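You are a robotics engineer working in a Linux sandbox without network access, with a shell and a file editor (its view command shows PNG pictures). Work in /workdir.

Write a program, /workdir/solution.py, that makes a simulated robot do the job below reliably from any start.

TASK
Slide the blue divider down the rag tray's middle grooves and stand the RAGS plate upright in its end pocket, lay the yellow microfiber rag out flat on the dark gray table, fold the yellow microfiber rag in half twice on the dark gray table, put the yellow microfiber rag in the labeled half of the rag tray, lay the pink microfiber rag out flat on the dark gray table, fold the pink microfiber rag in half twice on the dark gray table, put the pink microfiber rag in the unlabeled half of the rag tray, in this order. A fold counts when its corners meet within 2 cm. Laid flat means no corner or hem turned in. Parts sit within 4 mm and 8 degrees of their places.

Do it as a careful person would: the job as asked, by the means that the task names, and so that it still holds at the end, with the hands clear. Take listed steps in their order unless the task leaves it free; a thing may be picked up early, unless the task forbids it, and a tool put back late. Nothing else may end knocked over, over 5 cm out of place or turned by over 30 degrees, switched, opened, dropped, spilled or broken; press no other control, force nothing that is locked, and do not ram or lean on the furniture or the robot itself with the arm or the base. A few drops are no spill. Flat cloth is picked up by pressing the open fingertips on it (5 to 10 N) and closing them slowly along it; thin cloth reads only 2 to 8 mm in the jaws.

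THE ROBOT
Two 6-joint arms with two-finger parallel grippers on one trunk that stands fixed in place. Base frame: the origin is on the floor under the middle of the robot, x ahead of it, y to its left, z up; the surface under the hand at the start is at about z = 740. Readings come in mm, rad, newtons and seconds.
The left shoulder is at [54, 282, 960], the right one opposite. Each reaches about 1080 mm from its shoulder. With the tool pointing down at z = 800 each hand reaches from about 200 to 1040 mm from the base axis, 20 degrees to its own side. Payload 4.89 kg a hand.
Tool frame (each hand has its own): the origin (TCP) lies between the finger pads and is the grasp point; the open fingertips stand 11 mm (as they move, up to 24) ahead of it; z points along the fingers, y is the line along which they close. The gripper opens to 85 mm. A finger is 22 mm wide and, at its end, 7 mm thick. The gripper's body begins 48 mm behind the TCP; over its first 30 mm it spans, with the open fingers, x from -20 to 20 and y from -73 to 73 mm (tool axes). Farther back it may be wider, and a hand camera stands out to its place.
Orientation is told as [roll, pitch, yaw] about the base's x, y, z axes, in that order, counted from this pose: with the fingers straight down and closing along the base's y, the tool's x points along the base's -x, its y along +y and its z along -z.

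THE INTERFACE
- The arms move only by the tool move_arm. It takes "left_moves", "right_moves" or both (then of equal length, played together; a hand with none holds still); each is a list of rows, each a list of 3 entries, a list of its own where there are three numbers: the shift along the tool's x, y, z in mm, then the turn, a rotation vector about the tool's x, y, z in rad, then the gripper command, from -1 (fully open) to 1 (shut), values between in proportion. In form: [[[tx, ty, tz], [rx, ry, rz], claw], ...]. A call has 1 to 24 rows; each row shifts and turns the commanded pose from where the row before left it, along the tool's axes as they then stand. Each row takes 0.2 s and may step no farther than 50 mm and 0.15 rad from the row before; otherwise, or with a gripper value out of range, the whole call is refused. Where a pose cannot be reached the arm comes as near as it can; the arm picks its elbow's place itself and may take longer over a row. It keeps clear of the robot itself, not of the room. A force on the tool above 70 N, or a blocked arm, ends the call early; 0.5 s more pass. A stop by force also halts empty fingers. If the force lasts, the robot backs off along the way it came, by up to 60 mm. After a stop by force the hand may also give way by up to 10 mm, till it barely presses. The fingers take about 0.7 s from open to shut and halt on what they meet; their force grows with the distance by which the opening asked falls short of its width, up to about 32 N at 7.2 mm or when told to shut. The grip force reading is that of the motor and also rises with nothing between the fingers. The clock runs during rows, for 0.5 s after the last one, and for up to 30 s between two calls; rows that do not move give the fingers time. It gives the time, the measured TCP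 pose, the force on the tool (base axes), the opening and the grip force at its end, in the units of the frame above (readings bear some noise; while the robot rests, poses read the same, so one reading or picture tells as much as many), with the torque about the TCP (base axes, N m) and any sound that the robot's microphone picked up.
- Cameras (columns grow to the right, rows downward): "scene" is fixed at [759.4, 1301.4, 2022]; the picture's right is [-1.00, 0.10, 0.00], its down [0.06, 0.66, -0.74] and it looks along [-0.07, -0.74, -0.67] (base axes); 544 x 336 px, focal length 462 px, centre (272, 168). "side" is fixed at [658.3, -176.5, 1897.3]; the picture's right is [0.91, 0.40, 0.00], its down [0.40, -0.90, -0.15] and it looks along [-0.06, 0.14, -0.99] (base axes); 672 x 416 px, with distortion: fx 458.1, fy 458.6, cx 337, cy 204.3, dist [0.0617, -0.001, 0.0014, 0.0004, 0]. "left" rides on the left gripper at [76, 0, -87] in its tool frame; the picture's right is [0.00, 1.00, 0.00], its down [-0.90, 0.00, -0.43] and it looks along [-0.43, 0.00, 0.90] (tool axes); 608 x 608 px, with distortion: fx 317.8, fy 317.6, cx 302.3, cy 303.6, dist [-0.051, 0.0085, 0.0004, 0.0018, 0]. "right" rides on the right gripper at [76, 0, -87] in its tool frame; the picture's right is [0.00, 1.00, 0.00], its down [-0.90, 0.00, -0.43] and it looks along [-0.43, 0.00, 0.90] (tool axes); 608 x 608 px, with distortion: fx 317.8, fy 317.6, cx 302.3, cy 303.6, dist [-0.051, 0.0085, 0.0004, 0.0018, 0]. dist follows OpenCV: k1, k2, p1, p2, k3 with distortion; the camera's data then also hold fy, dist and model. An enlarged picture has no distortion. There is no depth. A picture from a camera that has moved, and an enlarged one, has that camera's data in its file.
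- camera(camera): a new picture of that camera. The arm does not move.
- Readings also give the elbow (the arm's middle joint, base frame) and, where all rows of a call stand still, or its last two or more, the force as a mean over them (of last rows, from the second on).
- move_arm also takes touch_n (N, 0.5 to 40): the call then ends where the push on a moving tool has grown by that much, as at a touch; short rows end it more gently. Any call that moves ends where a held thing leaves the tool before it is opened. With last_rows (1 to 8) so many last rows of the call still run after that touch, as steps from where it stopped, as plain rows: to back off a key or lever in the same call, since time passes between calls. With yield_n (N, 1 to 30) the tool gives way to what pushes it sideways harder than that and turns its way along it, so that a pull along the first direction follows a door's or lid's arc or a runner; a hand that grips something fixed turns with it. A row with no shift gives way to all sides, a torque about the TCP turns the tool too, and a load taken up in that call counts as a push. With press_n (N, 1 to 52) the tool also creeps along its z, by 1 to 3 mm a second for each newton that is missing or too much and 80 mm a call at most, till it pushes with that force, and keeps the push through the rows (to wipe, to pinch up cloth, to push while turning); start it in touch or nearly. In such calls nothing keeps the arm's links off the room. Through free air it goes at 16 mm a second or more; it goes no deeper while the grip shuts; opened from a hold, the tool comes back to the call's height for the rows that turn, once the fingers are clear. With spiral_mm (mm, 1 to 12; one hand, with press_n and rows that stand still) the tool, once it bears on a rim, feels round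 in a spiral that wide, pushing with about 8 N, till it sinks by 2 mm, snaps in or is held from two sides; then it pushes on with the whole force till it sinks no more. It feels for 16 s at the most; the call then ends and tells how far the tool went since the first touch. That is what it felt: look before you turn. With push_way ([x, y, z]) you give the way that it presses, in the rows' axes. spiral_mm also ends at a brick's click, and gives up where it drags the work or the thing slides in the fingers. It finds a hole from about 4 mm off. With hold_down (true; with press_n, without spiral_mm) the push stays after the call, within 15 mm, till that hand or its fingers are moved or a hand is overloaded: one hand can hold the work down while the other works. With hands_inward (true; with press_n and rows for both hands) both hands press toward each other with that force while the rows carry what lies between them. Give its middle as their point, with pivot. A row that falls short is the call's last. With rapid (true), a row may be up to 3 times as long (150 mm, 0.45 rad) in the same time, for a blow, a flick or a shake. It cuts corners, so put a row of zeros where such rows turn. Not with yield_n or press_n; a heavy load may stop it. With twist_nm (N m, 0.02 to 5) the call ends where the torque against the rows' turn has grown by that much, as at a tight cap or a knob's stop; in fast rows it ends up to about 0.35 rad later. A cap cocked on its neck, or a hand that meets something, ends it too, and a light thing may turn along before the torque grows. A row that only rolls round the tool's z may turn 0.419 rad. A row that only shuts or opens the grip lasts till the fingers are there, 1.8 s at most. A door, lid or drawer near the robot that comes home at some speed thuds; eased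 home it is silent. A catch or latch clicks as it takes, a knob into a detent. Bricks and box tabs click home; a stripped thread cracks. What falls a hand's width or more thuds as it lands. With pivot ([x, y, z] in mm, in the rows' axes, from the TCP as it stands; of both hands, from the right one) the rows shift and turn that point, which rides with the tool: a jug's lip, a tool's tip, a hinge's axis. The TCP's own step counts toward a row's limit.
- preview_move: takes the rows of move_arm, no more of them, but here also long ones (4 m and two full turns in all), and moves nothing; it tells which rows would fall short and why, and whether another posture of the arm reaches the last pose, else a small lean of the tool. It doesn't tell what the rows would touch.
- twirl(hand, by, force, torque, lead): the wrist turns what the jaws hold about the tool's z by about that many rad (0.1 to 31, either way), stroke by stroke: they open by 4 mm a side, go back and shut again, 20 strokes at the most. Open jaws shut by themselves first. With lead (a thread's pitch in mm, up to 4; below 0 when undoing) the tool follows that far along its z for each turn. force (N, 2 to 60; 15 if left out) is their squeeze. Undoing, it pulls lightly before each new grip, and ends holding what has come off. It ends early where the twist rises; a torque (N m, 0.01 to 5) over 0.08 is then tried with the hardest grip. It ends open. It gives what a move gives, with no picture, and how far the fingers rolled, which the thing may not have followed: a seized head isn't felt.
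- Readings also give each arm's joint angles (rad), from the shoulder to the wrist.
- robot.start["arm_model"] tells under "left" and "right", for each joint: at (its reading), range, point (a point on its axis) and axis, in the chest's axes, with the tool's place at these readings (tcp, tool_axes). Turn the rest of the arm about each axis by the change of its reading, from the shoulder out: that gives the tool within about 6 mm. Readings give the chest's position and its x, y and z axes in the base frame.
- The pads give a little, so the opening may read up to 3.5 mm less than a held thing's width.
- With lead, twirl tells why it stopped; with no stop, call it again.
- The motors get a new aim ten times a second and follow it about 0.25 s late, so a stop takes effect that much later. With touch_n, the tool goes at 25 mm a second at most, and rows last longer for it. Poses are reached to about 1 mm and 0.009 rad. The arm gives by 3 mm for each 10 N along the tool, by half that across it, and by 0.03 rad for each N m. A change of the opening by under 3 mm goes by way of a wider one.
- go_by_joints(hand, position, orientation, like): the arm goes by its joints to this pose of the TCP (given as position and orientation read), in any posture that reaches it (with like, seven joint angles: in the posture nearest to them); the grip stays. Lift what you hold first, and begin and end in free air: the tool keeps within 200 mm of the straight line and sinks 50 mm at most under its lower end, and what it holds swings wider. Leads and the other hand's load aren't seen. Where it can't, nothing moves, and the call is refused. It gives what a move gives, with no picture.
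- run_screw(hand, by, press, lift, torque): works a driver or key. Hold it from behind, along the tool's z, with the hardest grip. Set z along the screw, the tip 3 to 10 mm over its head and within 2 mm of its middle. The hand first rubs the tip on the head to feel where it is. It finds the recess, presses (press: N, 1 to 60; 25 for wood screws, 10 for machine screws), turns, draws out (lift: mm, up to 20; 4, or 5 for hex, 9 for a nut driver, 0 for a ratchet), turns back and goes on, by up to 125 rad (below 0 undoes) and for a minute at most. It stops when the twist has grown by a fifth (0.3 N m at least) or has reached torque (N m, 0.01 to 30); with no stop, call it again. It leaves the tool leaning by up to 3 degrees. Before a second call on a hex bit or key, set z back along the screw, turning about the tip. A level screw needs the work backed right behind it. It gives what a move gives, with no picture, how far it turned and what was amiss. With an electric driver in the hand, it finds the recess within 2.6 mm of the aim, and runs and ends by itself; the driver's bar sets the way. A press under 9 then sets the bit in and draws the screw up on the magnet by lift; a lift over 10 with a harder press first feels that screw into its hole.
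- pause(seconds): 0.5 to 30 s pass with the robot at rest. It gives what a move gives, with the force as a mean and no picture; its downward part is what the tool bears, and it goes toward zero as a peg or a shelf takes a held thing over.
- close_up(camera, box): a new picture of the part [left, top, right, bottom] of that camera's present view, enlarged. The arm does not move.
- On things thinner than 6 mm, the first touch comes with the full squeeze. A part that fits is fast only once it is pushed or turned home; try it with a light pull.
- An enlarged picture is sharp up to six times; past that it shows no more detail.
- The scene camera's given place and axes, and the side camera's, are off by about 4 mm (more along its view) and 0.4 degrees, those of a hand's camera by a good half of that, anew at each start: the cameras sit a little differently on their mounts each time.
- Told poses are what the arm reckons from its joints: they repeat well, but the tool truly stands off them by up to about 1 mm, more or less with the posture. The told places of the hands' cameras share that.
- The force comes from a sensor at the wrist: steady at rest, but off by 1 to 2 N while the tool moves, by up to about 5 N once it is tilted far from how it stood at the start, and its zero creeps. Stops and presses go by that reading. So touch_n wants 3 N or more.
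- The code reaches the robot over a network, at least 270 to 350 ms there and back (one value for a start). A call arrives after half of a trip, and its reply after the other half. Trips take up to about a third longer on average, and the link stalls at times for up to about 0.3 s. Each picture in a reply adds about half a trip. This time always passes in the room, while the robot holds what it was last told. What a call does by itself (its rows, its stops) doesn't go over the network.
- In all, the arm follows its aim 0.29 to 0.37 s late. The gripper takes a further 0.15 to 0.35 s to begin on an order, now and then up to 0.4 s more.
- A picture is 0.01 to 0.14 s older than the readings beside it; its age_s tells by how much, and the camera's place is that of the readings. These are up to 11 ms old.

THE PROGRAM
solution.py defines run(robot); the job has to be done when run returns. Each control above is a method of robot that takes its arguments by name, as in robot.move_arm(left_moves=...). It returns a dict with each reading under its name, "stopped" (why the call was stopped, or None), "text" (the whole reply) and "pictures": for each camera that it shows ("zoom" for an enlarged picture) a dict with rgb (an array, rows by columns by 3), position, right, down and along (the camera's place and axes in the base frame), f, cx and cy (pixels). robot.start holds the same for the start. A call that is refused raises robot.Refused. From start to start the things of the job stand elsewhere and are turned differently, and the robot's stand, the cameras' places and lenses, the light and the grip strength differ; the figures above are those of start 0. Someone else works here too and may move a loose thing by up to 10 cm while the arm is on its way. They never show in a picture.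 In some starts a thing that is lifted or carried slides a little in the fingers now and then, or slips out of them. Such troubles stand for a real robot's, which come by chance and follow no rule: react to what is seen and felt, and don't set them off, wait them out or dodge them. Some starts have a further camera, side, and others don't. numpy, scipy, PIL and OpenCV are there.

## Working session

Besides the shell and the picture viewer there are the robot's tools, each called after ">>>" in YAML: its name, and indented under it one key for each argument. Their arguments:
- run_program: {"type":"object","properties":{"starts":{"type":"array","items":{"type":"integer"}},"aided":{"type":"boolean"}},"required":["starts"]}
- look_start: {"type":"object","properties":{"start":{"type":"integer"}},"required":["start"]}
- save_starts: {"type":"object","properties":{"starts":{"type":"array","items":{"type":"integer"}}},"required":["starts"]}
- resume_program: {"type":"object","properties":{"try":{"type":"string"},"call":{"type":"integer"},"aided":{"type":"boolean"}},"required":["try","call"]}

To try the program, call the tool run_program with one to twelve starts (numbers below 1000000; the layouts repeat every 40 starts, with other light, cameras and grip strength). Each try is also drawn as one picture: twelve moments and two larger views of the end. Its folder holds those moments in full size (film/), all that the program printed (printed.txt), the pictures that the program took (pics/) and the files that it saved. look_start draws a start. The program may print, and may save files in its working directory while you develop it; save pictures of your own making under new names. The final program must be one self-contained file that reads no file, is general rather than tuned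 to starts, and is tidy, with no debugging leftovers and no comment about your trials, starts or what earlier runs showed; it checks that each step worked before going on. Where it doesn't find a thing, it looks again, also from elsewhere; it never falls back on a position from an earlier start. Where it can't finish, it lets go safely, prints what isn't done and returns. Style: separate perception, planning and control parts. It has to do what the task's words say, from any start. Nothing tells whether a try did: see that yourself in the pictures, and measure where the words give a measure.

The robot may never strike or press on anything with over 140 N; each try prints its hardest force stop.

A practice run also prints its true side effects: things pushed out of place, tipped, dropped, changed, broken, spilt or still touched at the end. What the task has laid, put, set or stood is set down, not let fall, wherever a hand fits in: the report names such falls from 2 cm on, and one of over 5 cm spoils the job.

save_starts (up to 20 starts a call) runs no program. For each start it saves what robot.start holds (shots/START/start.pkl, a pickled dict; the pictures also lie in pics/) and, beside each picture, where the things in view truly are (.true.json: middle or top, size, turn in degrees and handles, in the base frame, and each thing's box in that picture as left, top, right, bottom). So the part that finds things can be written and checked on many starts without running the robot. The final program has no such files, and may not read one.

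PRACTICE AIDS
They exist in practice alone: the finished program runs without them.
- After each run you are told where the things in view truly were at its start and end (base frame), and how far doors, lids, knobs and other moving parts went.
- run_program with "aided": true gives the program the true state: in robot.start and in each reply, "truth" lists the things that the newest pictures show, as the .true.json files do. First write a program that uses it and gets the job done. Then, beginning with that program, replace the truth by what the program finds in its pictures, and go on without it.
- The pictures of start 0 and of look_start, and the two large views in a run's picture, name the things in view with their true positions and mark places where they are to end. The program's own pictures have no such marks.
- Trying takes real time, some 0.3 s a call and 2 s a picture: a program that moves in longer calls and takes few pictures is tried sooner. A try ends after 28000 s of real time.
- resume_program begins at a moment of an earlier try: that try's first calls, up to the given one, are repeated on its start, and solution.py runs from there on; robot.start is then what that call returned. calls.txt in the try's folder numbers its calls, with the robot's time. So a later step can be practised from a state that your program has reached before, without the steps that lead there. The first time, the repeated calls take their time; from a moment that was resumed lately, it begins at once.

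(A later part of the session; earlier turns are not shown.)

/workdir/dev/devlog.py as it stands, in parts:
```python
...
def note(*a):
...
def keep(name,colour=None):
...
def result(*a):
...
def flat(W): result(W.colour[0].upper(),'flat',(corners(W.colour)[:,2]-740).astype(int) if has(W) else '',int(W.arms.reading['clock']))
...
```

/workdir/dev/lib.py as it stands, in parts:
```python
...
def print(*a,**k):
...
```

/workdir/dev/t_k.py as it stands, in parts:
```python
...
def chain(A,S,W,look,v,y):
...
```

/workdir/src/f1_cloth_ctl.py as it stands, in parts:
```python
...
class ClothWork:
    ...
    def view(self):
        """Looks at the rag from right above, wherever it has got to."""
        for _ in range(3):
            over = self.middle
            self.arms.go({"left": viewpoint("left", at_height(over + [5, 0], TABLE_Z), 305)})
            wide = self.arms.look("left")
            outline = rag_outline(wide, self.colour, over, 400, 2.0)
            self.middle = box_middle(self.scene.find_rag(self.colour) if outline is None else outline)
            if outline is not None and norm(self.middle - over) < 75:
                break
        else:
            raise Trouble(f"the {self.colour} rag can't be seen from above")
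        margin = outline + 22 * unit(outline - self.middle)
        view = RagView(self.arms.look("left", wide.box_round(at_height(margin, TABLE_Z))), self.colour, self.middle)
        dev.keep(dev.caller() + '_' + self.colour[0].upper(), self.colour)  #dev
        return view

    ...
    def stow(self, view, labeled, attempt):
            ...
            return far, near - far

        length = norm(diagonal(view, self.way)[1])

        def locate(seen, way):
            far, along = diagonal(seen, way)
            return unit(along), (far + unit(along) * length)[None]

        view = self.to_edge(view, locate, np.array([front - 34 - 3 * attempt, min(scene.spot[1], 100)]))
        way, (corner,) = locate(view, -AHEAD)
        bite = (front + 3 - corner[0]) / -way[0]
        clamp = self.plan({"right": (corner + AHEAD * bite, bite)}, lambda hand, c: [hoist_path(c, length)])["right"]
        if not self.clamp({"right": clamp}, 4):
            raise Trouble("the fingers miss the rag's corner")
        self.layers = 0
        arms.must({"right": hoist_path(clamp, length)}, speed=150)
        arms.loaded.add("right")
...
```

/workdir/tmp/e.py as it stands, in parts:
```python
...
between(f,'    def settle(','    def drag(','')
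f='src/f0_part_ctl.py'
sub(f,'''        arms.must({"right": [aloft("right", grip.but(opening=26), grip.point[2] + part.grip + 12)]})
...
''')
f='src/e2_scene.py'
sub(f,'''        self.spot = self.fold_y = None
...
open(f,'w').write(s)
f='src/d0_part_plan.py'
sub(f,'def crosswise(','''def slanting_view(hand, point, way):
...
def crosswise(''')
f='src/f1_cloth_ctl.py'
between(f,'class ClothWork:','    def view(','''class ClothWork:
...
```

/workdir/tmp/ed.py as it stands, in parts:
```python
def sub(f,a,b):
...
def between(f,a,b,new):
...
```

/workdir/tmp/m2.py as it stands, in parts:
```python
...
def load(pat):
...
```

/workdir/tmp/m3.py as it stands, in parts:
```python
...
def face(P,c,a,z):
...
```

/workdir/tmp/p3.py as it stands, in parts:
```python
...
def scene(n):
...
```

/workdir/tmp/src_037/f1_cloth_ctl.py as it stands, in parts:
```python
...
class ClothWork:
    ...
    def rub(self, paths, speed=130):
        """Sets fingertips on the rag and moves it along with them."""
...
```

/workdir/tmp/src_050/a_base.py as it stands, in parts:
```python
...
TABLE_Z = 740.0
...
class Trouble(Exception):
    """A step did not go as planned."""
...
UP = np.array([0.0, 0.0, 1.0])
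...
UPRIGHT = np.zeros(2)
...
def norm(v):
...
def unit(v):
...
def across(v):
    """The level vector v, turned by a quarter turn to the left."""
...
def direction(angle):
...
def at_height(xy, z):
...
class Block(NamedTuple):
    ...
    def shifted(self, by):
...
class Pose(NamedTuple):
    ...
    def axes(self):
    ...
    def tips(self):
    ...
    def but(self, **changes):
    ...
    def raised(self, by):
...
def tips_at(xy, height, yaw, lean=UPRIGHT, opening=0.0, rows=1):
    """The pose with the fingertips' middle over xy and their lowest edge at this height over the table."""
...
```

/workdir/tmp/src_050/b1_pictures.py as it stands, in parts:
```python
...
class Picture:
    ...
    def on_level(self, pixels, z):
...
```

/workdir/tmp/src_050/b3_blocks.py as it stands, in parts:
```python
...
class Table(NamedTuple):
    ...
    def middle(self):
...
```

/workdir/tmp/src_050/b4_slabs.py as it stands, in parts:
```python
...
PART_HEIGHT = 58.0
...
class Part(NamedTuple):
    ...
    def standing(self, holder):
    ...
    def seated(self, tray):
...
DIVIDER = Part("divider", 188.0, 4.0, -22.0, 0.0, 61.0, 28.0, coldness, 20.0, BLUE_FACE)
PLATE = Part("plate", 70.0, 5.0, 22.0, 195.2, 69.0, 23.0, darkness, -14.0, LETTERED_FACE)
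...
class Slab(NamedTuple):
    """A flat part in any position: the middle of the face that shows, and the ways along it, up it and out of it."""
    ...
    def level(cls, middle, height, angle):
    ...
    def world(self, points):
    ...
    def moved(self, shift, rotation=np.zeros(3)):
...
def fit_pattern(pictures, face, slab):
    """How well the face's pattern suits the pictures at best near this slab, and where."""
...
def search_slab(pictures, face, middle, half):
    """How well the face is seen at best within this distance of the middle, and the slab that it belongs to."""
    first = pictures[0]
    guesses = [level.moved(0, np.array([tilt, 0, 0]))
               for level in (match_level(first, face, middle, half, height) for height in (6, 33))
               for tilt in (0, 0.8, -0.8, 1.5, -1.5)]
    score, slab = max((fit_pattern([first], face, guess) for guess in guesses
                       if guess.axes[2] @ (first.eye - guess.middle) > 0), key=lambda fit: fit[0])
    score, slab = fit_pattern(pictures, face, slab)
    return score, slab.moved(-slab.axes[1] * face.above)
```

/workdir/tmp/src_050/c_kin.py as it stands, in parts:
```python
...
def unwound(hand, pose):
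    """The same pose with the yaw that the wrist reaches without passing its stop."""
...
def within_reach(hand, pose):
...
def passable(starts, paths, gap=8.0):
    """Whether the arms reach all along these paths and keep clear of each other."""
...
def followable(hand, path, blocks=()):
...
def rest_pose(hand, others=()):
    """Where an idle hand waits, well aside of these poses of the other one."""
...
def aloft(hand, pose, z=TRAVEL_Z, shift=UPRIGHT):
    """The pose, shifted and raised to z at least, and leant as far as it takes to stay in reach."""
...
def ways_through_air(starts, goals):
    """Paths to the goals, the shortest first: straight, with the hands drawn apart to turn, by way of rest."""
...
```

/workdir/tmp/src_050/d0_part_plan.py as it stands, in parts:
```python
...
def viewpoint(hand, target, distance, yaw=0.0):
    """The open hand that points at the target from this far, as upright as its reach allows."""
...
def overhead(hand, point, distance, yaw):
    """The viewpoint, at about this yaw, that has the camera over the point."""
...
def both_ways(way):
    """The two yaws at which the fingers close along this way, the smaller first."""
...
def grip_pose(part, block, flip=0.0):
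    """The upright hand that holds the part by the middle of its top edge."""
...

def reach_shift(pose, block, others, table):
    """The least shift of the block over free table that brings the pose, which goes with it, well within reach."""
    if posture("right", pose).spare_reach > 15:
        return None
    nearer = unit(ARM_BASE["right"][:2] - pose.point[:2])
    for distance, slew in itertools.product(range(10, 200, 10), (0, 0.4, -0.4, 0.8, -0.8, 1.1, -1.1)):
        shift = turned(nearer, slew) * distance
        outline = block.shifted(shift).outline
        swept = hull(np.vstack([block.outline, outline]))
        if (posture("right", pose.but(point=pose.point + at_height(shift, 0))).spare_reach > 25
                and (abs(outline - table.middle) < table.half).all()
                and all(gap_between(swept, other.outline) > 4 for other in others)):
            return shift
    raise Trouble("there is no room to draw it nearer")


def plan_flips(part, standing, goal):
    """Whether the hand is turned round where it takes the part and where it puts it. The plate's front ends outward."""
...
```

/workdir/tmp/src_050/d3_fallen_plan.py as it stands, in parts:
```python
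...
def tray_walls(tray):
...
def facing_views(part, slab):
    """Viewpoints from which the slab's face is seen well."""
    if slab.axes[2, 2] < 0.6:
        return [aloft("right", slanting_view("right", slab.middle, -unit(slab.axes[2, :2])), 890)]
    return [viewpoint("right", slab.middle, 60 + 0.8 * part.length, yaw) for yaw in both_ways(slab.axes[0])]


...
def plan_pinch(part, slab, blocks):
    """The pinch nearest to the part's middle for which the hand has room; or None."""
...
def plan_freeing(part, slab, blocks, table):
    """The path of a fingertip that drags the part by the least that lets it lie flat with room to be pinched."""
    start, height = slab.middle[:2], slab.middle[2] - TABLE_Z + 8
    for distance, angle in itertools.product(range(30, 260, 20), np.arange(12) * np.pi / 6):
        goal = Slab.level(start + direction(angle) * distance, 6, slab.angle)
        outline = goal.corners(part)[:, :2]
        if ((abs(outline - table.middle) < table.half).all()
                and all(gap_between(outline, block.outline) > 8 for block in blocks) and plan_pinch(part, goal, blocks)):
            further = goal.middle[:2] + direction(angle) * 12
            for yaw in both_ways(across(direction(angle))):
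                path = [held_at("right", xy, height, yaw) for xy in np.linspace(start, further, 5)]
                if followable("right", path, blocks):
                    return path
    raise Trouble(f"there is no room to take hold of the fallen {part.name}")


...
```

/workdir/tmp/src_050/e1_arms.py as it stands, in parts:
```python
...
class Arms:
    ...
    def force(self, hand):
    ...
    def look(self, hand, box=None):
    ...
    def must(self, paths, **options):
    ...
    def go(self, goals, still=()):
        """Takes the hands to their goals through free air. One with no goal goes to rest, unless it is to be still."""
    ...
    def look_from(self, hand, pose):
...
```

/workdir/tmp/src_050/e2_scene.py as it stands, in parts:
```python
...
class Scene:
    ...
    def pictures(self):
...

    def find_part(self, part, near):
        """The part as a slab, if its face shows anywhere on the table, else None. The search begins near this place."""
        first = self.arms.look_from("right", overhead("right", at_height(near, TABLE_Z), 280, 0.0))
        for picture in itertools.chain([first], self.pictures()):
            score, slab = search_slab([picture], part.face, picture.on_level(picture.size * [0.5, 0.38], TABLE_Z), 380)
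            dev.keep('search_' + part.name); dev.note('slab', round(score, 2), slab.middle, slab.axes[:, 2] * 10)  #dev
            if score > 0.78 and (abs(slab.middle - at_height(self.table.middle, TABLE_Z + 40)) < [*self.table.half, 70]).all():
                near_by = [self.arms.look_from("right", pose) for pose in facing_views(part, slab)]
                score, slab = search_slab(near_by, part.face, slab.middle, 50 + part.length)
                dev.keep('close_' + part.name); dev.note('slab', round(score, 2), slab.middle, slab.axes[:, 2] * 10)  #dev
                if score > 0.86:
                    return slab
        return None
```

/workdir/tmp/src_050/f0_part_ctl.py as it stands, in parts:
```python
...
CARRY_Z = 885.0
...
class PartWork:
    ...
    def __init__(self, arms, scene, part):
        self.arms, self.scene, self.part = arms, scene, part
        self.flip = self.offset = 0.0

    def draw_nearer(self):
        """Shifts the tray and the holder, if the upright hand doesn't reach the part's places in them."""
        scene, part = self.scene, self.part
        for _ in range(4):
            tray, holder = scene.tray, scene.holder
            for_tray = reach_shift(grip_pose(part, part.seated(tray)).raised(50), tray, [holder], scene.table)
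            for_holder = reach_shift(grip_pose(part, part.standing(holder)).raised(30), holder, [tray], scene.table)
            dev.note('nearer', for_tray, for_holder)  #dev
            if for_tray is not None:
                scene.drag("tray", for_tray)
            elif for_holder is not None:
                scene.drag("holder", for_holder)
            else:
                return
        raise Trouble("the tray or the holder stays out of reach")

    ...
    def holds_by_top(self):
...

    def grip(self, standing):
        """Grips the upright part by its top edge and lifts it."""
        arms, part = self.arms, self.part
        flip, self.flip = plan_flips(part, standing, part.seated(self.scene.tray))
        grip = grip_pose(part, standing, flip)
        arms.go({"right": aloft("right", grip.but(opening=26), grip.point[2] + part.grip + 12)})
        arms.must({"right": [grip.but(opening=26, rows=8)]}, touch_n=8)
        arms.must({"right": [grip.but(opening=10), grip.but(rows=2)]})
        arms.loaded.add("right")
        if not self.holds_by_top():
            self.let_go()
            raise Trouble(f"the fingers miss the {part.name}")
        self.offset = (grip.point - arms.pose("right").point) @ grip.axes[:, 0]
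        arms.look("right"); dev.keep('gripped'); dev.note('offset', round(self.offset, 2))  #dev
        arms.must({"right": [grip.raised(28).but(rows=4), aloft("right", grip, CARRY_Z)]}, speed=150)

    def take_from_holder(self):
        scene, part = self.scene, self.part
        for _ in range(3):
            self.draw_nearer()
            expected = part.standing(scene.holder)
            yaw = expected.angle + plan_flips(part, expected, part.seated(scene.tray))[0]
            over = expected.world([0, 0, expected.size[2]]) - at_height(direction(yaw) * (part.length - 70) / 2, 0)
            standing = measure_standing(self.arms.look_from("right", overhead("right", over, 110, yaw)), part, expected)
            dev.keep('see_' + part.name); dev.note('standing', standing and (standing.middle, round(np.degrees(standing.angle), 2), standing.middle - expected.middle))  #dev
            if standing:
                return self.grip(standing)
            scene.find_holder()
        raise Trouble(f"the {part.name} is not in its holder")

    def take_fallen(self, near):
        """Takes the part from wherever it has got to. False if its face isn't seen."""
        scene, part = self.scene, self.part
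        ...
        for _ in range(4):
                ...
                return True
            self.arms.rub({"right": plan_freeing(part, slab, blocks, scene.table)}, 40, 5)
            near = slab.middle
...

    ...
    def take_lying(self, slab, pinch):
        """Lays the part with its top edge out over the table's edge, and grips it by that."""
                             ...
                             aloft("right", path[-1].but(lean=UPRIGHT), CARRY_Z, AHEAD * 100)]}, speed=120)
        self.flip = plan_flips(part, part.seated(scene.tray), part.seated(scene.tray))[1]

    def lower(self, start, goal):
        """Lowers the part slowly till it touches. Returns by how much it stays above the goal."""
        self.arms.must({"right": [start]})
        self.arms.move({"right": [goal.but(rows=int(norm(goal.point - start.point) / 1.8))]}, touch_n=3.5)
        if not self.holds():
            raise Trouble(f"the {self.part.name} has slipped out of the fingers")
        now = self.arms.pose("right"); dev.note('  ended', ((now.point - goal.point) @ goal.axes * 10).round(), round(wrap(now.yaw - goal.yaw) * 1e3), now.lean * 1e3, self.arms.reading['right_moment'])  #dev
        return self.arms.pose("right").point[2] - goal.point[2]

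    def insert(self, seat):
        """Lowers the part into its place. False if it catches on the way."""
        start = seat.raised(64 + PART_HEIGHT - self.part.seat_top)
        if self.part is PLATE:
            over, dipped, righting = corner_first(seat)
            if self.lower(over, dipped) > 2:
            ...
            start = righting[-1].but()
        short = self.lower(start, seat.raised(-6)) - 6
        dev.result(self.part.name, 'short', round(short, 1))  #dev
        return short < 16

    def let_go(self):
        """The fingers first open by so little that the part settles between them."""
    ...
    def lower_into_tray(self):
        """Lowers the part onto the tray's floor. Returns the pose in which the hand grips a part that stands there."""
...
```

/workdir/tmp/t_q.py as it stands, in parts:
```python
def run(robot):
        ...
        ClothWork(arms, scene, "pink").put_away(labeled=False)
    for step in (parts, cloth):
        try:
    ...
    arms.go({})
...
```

```bash
cd /workdir; grep -E "^slab|drag:15(09|12)" runs/051_start174/log.txt | head -24 | cut -c1-110; grep -E "^slab" runs/051_start250/log.txt | sed -n 5,12p; cat tmp/p3.py; cd tmp; python3 m6.py 051 174 250 | cut -c1-200 | head -30
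```

```text
slab 0.99 [ 764.1 -132.8  786. ] [ 0.  -6.1  7.9]
slab 0.99 [ 764.7 -133.1  785.2] [-0.1  6.1  7.9]
[86.3 #39] drag:1509 n=2 r [766, -132, 820] F[0.0, 0.3, 5.9] w0.0
[92.4 #41] drag:1512 n=16 press_n r [852, -83, 792] F[-0.8, -0.7, 0.5] w0.0
slab 0.99 [ 763.8 -133.3  785.9] [0.  6.1 7.9]
slab 0.99 [ 763.9 -133.3  785.4] [-0.   6.1  7.9]
[118.2 #50] drag:1509 n=2 r [764, -133, 820] F[-0.4, 0.5, 7.3] w0.0
[124.4 #52] drag:1512 n=16 press_n r [852, -82, 793] F[0.1, 0.0, 0.3] w0.0
slab 0.99 [ 763.7 -133.3  786.2] [0.  6.1 7.9]
slab 0.99 [ 763.9 -133.2  784.8] [0. 6. 8.]
[147.6 #61] drag:1509 n=2 r [765, -133, 820] F[0.5, 0.0, 8.2] w0.0
[153.8 #63] drag:1512 n=16 press_n r [852, -82, 790] F[-0.3, -0.4, -0.1] w0.0
slab 0.99 [ 763.  -133.9  785.9] [-0.1 -6.1  7.9]
slab 0.99 [ 762.9 -133.7  786.1] [-0.   6.1  7.9]
[178.3 #72] drag:1509 n=2 r [763, -133, 821] F[0.2, 0.1, 6.1] w0.0
[184.4 #74] drag:1512 n=16 press_n r [884, -135, 792] F[-0.6, 0.0, -0.1] w0.0
slab 0.51 [ 766.4 -146.9  738.7] [4.6 2.  8.7]
slab 0.98 [ 762.8 -132.2  782.6] [ 0. -6.  8.]
slab 0.99 [ 763.2 -133.9  785.6] [-0.   6.1  8. ]
[228.2 #89] drag:1509 n=2 r [763, -134, 820] F[0.8, 0.9, 7.2] w0.0
[234.4 #91] drag:1512 n=16 press_n r [884, -134, 791] F[-0.7, 0.1, -0.1] w0.0
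slab 0.99 [ 762.7 -134.2  786. ] [0.  6.1 8. ]
slab 0.99 [ 763.2 -133.9  785.4] [-0.  6.  8.]
[260.0 #100] drag:1509 n=2 r [764, -134, 820] F[0.0, -0.1, 6.2] w0.0
slab 0.72 [ 928.1 -219.4  692.9] [ 9.1 -1.9  3.6]
slab 0.98 [ 907.9 -277.8  782.9] [ 0.2 -6.   8. ]
slab 0.99 [ 907.8 -277.9  784.9] [-0. -6.  8.]
slab 0.99 [ 907.9 -276.8  785.6] [-0.2  5.9  8.1]
slab 0.99 [ 907.7 -278.   784.6] [ 0.  -5.9  8. ]
slab 0.99 [ 908.  -276.9  785.4] [-0.2  5.9  8.1]
slab 0.99 [ 907.7 -277.7  784.6] [ 0.  -5.9  8. ]
slab 0.99 [ 907.5 -277.1  785.7] [-0.2  5.9  8.1]
from p1 import *
def scene(n):
    T=truth(n); tab=np.array(T['dark gray table']['top']); table=L.Table(tab[0]-300,tab[1]+615)
    lab,unl=(np.array(T[k+' half of the rag tray']['top'][:2]) for k in('labeled','unlabeled'))
    a=np.radians(T['rag tray']['yaw']+90); a=a if L.direction(a)@(lab-unl)>0 else a+np.pi
    tray=L.Block(np.array(T['rag tray']['centre'][:2])-4.5*L.direction(a),a,L.TRAY_SIZE)
    dv,pl=(np.array(T[k]['centre'][:2]) for k in('tray divider','label plate')); a=np.radians(T['tray divider']['yaw']); a=a if L.across(L.direction(a))@(pl-dv)>0 else a+np.pi
    return table,tray,L.Block((dv+pl)/2,a,L.HOLDER_SIZE)
if __name__=='__main__':
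  for n in range(20):
    table,tray,holder=scene(n); out=[]
    for p in (L.DIVIDER,L.PLATE):
      try:
        a=L.reach_shift(L.grip_pose(p,p.seated(tray)).raised(50),tray,[holder],table)
        if a is not None: L.shift_path(tray,tray.shifted(a)); tray=tray.shifted(a)
        b=L.reach_shift(L.grip_pose(p,p.standing(holder)).raised(30),holder,[tray],table)
        if b is not None: path=L.shift_path(holder,holder.shifted(b)); holder=holder.shifted(b); out.append(path[0].lean)
        out+=[a,b,np.round(L.plan_flips(p,p.standing(holder),p.seated(tray)))]
      except L.Trouble as e: out.append(str(e))
    print(n,table.front,tray.middle.round(),round(np.degrees(L.wrap(tray.angle))),holder.middle.round(),round(np.degrees(L.wrap(holder.angle))),round(L.gap_between(tray.outline,holder.outline)),*out)
== 174
 s0.99
06_closeT[764,-133,786][2667] 0.99 [ 764.7 -133.1 785.2] [-0.1 6.1 7.9] s0.99
08_closeT[763,-133,786][2667] 0.99 [ 763.9 -133.3 785.4] [-0. 6.1 7.9] s0.99
10_closeT[763,-133,786][2667] 0.99 [ 763.9 -133.2 784.8] [0. 6. 8.] s0.99
12_closeT[762,-134,786][2667] 0.99 [ 762.9 -133.7 786.1] [-0. 6.1 7.9] s0.51 s0.98
16_closeT[762,-134,786][2667] 0.99 [ 763.2 -133.9 785.6] [-0. 6.1 8. ] s0.99
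18_closeT[762,-134,786][2666] 0.99 [ 763.2 -133.9 785.4] [-0. 6. 8.] s0.99
20_closeT[762,-134,786][2666] 0.99 [ 762.9 -133.9 785.6] [0. 6.1 8. ] s0.99
22_closeT[762,-134,786][2666] 0.99 [ 762.8 -133.8 785.7] [-0. 6. 8.] s0.56 s0.98
26_closeT[762,-134,786][2666] 0.99 [ 762.7 -133.9 785.7] [0. 6.1 7.9] s0.99
28_closeT[762,-134,786][2766] 0.99 [ 762.5 -134.1 785.6] [0. 6. 8.] s0.99
30_closeT[762,-134,786][2766] 0.99 [ 762.3 -134.2 785.5] [-0. 6. 8.] s0.99
32_closeT[761,-134,786][2766] 0.99 [ 761.7 -134.2 785.4] [0. 6. 8.] s0.58 s0.98
36_closeT[761,-134,786][2766] 0.99 [ 761.9 -134.5 785.6] [0. 6. 8.] s0.99
38_closeT[761,-134,786][2766] 0.99 [ 762. -134.5 786.1] [0. 6. 8.] s0.99
40_closeT[761,-134,7
== 250
 ![41.8 #24] drag:1512 n=4 press_n r [911, -245, 780] F[0.1, -0.2, 0.0] w84.3 s0.99
08_closeT[909,-277,787][2667] 0.99 [ 907.7 -278. 784.8] [ 0.1 -6.2 7.9] s0.99
10_closeT[909,-277,786][2766] 0.87 [1029.2 -414.6 686.7] [ 1.5 5.9 -7.9] ![123.5 #57] drag:1509 n=2 r [1023, -415, 765] F[-1.3, -0.6, 3.8] w0.0 s0.72 s0.98
14_closeT[909,-277,786][2766] 0.99 [ 907.8 -277.9 784.9] [-0. -6. 8.] s0.99
16_closeT[909,-277,786][2766] 0.99 [ 907.7 -278. 784.6] [ 0. -5.9 8. ] s0.99
18_closeT[909,-277,786][2766] 0.99 [ 907.7 -277.7 784.6] [ 0. -5.9 8. ] s0.99
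20_closeT[909,-277,786][2766] 0.99 [ 907.8 -277.9 784.9] [ 0. -6. 8.] s0.99
23_closeT[909,-276,786][2766] 0.99 [ 907.3 -277.4 784.8] [ 0. -5.9 8. ] s0.99
25_closeT[909,-276,786][2766] 0.99 [ 907.2 -277.3 784.8] [ 0. -6. 8.] s0.99
27_closeT[909,-276,786][2766] 0.99 [ 907.1 -277.6 784.9] [-0. -6. 8.] s0.99
29_closeT[908,-276,786][2766] 0.99 [ 907.2 -277.4 784.9] [ 0. -6. 8.] s0.99
32_closeT[908,-276,786][2766] 0.99 [ 906.9 -277.6 785.2] [-0. -6. 8.] s0.99
```

```bash
cd /workdir; grep -h -m1 "changed by as much" runs/051_start202/log.txt | cut -c1-330; python3 - <<'E'
import sys; sys.path.insert(0,'tmp')
from ed import *
f='src/d3_fallen_plan.py'
sub(f,'''    return [viewpoint("right", slab.middle, 60 + 0.8 * part.length, yaw) for yaw in both_ways(slab.axes[0])]
''','''    views = ([viewpoint("right", slab.middle, 60 + 0.8 * part.length, yaw + slew) for slew in (0, 0.4, -0.4)]
             for yaw in both_ways(slab.axes[0]))
    return [max(poses, key=lambda pose: within_reach("right", pose)) for poses in views]


def top_first(slab, holder):
    """The divider's long edges look alike. Its top is the higher one, or, toppled, the one farther from the holder."""
    return slab if slab.axes[1] @ at_height(0.3 * unit(slab.middle[:2] - holder.middle), 1) > 0 else slab.moved(0, UP * np.pi)


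def righting_path(part, slab, along, yaw):
    """Open fingers go over the top edge of a part that leans, and raise it about its foot till it stands."""
    tilt, way = np.arccos(slab.axes[1, 2]), unit(slab.axes[1, :2])
    foot = slab.world([along, -PART_HEIGHT / 2]) - slab.axes[2] * part.thickness / 2

    def pose(angle, slack, rows):
        top = PART_HEIGHT * direction(np.pi / 2 - angle)
        tip = top * np.interp(angle, [0, 1], [1 - part.grip / PART_HEIGHT, 0.68])
        opening = top[0] - tip[0] + part.thickness / np.cos(angle) + slack
        return tips_at(foot[:2] + way * (top[0] + tip[0]) / 2, foot[2] - TABLE_Z + tip[1], yaw, UPRIGHT, opening, rows)

    first = pose(tilt, 20, 8)
    return [aloft("right", first.raised(45), TABLE_Z), first, *(pose(angle, 4, 3) for angle in np.linspace(tilt, 0, 5))]


def plan_righting(part, slab, blocks):
    """The righting path nearest to the part's middle for which the hand has room; None if the part lies too flat."""
    if slab.axes[1, 2] < 0.5:
        return None
    paths = (righting_path(part, slab, share * (part.length - 70), yaw)
             for share in (0, 0.3, -0.3, 0.45, -0.45, 0.6, -0.6) for yaw in both_ways(across(direction(slab.angle))))
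    return next((path for path in paths if followable("right", path, blocks)), None)
''')
sub(f,'''    start, height = slab.middle[:2], slab.middle[2] - TABLE_Z + 8
''','''    start, height = slab.middle[:2], slab.middle[2] - TABLE_Z + 8 + 12 * norm(slab.axes[2, :2])
''')
sub('src/b4_slabs.py','''    score, slab = fit_pattern(pictures, face, slab)
    return score, slab.moved(-slab.axes[1] * face.above)''','''    score, slab = fit_pattern(pictures, face, slab)
    slab = slab.moved(-slab.axes[1] * face.above)
    return score, slab if slab.axes[2] @ (first.eye - slab.middle) > 0 else slab.moved(0, np.array([0, np.pi, 0]))''')
f='src/e2_scene.py'
between(f,'    def find_part(self',None,'''    def find_part(self, part, near):
        """The part as a slab, if its face shows anywhere on the table, else None. The search begins near this place."""
        def on_table(slab):
            return (abs(slab.middle - at_height(self.table.middle, TABLE_Z + 40)) < [*self.table.half, 55]).all()

        first = self.arms.look_from("right", overhead("right", at_height(near, TABLE_Z), 280, 0.0))
        for picture in itertools.chain([first], self.pictures()):
            score, seen = search_slab([picture], part.face, picture.on_level(picture.size * [0.5, 0.38], TABLE_Z), 380)
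            dev.keep('search_' + part.name); dev.note('slab', round(score, 2), seen.middle, seen.axes[:, 2] * 10)  #dev
            if score > 0.78 and on_table(seen):
                near_by = [self.arms.look_from("right", pose) for pose in facing_views(part, seen)]
                score, seen = search_slab(near_by, part.face, seen.middle, 50 + part.length)
                dev.keep('close_' + part.name); dev.note('slab', round(score, 2), seen.middle, seen.axes[:, 2] * 10)  #dev
                if score > 0.86 and on_table(seen):
                    return seen
        return None
''')
f='src/f0_part_ctl.py'
between(f,'    def grip(self, standing):','    def take_from_holder','''    def grip(self, path, middle):
        """Follows the path with open fingers over the top edge of the part whose middle is here, and lifts it."""
        arms, grip = self.arms, path[-1].but(opening=0.0)
        arms.go({"right": path[0]})
        arms.must({"right": path[1:]}, touch_n=8)
        arms.must({"right": [grip.but(opening=min(10, path[-1].opening)), grip.but(rows=2)]})
        arms.loaded.add("right")
        if not self.holds_by_top():
            self.let_go()
            raise Trouble(f"the fingers miss the {self.part.name}")
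        self.offset = (middle[:2] - arms.pose("right").point[:2]) @ grip.axes[:2, 0]
        arms.look("right"); dev.keep('gripped'); dev.note('offset', round(self.offset, 2))  #dev
        arms.must({"right": [grip.raised(28).but(rows=4), aloft("right", grip, CARRY_Z)]}, speed=150)

''')
sub(f,'''                return self.grip(standing)
''','''                flip, self.flip = plan_flips(part, standing, part.seated(scene.tray))
                grip = grip_pose(part, standing, flip).but(opening=26, rows=8)
                return self.grip([aloft("right", grip, grip.point[2] + part.grip + 12), grip], standing.middle)
''')
between(f,'''        for _ in range(4):
            slab = scene.find_part''','''            self.arms.rub({"right": plan_freeing''','''        self.flip = plan_flips(part, part.seated(scene.tray), part.seated(scene.tray))[1]
        for _ in range(4):
            slab = scene.find_part(part, near)
            if slab is None:
                return False
            if part is DIVIDER:
                slab = top_first(slab, scene.holder)
            path = plan_righting(part, slab, blocks)
            if path:
                self.grip(path, slab.middle)
                return True
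            pinch = plan_pinch(part, slab, blocks)
            if pinch:
                self.take_lying(slab, pinch)
                return True
''')
sub(f,'''        self.flip = plan_flips(part, part.seated(scene.tray), part.seated(scene.tray))[1]

    def lower(self''','''        self.offset = 0.0

    def lower(self''')
sub(f,'''        self.offset = 0.0
        for _ in range(3):
            grip = self.lower_into_tray()''','''        for _ in range(3):
            grip = self.lower_into_tray()''')
sub(f,'''        short = self.lower(start, seat.raised(-6)) - 6
        dev.result(self.part.name, 'short', round(short, 1))  #dev
        return short < 16
''','''        for _ in range(3):
            short = self.lower(start, seat.raised(-6)) - 6
            dev.result(self.part.name, 'short', round(short, 1))  #dev
            if short < 16:
                return True
            path = feeling_path(seat.raised(short))
            self.arms.must({"right": path})
            dev.result('felt', self.arms.force("right"))  #dev
            start = path[-1].but()
        return False
''')
sub('src/d0_part_plan.py','''def reach_shift(''','''def feeling_path(caught):
    """A part that has caught on its groove's edge bears on it lightly and feels from side to side for the gap."""
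    return [caught.but(point=caught.point + caught.axes @ [0, aside, 1.3], rows=3) for aside in (0, 1.8, -1.8, 1.2, 0)]


def reach_shift(''')
sub('src/f1_cloth_ctl.py','front - 34 - 3 * attempt','front - 31 - 3 * attempt')
E
python3 build.py; python3 dev/lint.py; cd tmp; cat > m10.py <<'E'
from m2 import *
for n,pat in ((14,'051_start174/06_close*'),(10,'051_start250/14_close*')):
    P,T=load(pat); table,tray,holder=scene(n)
    if n==10: holder=holder.shifted(np.array(T['label plate']['centre'][:2])-L.PLATE.standing(holder).middle)
    s,b=L.search_slab([P],L.BLUE_FACE,np.array(T['tray divider']['centre'][:2]),240); b=L.top_first(b,holder)
    blocks=[*L.tray_walls(tray),holder,L.PLATE.standing(holder),table.wall]
    path=L.plan_righting(L.DIVIDER,b,blocks); print(s,b.middle,b.axes[1], L.PLATE.standing(holder).middle)
    for p in path or []: print(p.tips.round(1),round(p.yaw,2),round(p.opening,1))
bad=0;N=0
for x in range(450,1000,60):
  for y in range(-600,200,100):
    for a in np.arange(0,6.28,0.4):
      for part in (L.PLATE,):
        v=L.facing_views(part,L.Slab.level(np.array([x,y]),5,a)); N+=1
        st={'left':L.rest_pose('left'),'right':L.rest_pose('right')}
        for p in v:
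            g={'left':L.rest_pose('left',[p]),'right':p}
            if not any(L.passable(st,w) for w in L.ways_through_air(st,g)): bad+=1; print((x,y,round(a,1)),end=' ') if bad%6==0 else 0; break
            st={h:L.unwound(h,q) for h,q in g.items()}
print(bad,N)
E
python3 m10.py
```

```text
[90.5 #44] pinch_up:1773 n=10 touch_n r [749, -106, 756] F[0.5, 0.3, 0.7] w72.0 stopped in row 9 (right hand): the force on the tool changed by as much as was asked; the commanded pose now lies on the row's line, as far along as the tool got
2362 lines
undefined {}
unused ['pixel']
attrs set()
0.9918618452840878 [ 764.91 -133.1   785.2 ] [-0.62 -0.46  0.64] [ 740.2  -140.43]
[ 783.3 -185.5  834.5] -0.94 41.5
[ 783.3 -185.5  789.5] -0.94 41.5
[ 783.3 -185.5  789.5] -0.94 25.5
[ 789.9 -180.6  793.8] -0.94 22.4
[ 797.4 -175.1  796.1] -0.94 18.6
[ 805.4 -169.3  796.5] -0.94 13.8
[ 813.3 -163.5  795.2] -0.94 8.0
0.9906772284582447 [ 907.76 -278.    784.84] [-0.73  0.32  0.6 ] [ 900. -236.]
[ 878.3 -303.8  834. ] 1.16 42.0
[ 878.3 -303.8  789. ] 1.16 42.0
[ 878.3 -303.8  789. ] 1.16 26.0
[ 886.  -307.1  793.8] 1.16 22.9
[ 894.8 -311.   796.5] 1.16 19.0
[ 904.2 -315.1  797.1] 1.16 14.0
[ 913.7 -319.2  795.7] 1.16 8.0
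0 1280
```

```bash
cd /workdir; sed 's/for step in (parts, cloth):/for step in (parts,):/; s/^            dev.result(.FITTED., part.name, int(arms.reading\[.clock.\]))/&\n            if not dev.n % 2: break/' tmp/t_q.py > tmp/t_r.py; tail -22 tmp/t_r.py | head -8; python3 build.py tmp/t_r.py; : > tmp/results.txt
```

```text
        p = a.toward(b, share); way = unit(b.point - a.point)
        arms.move({"right": [p.but(point=p.point - way * 30), p.but(opening=16, point=p.point - way * 15), p.but(opening=16), p.but(opening=16, point=p.point + way * 15), p.but(opening=16, point=p.point + way * 30)]})
        arms.move({"right": [arms.aim("right").but(opening=0, rows=4)]})
        raise Trouble(f"test drop {share}")
    dev.mishap = mishap
    retried(scene.survey)
    def parts():
        for part in (DIVIDER, PLATE):
2358 lines
```

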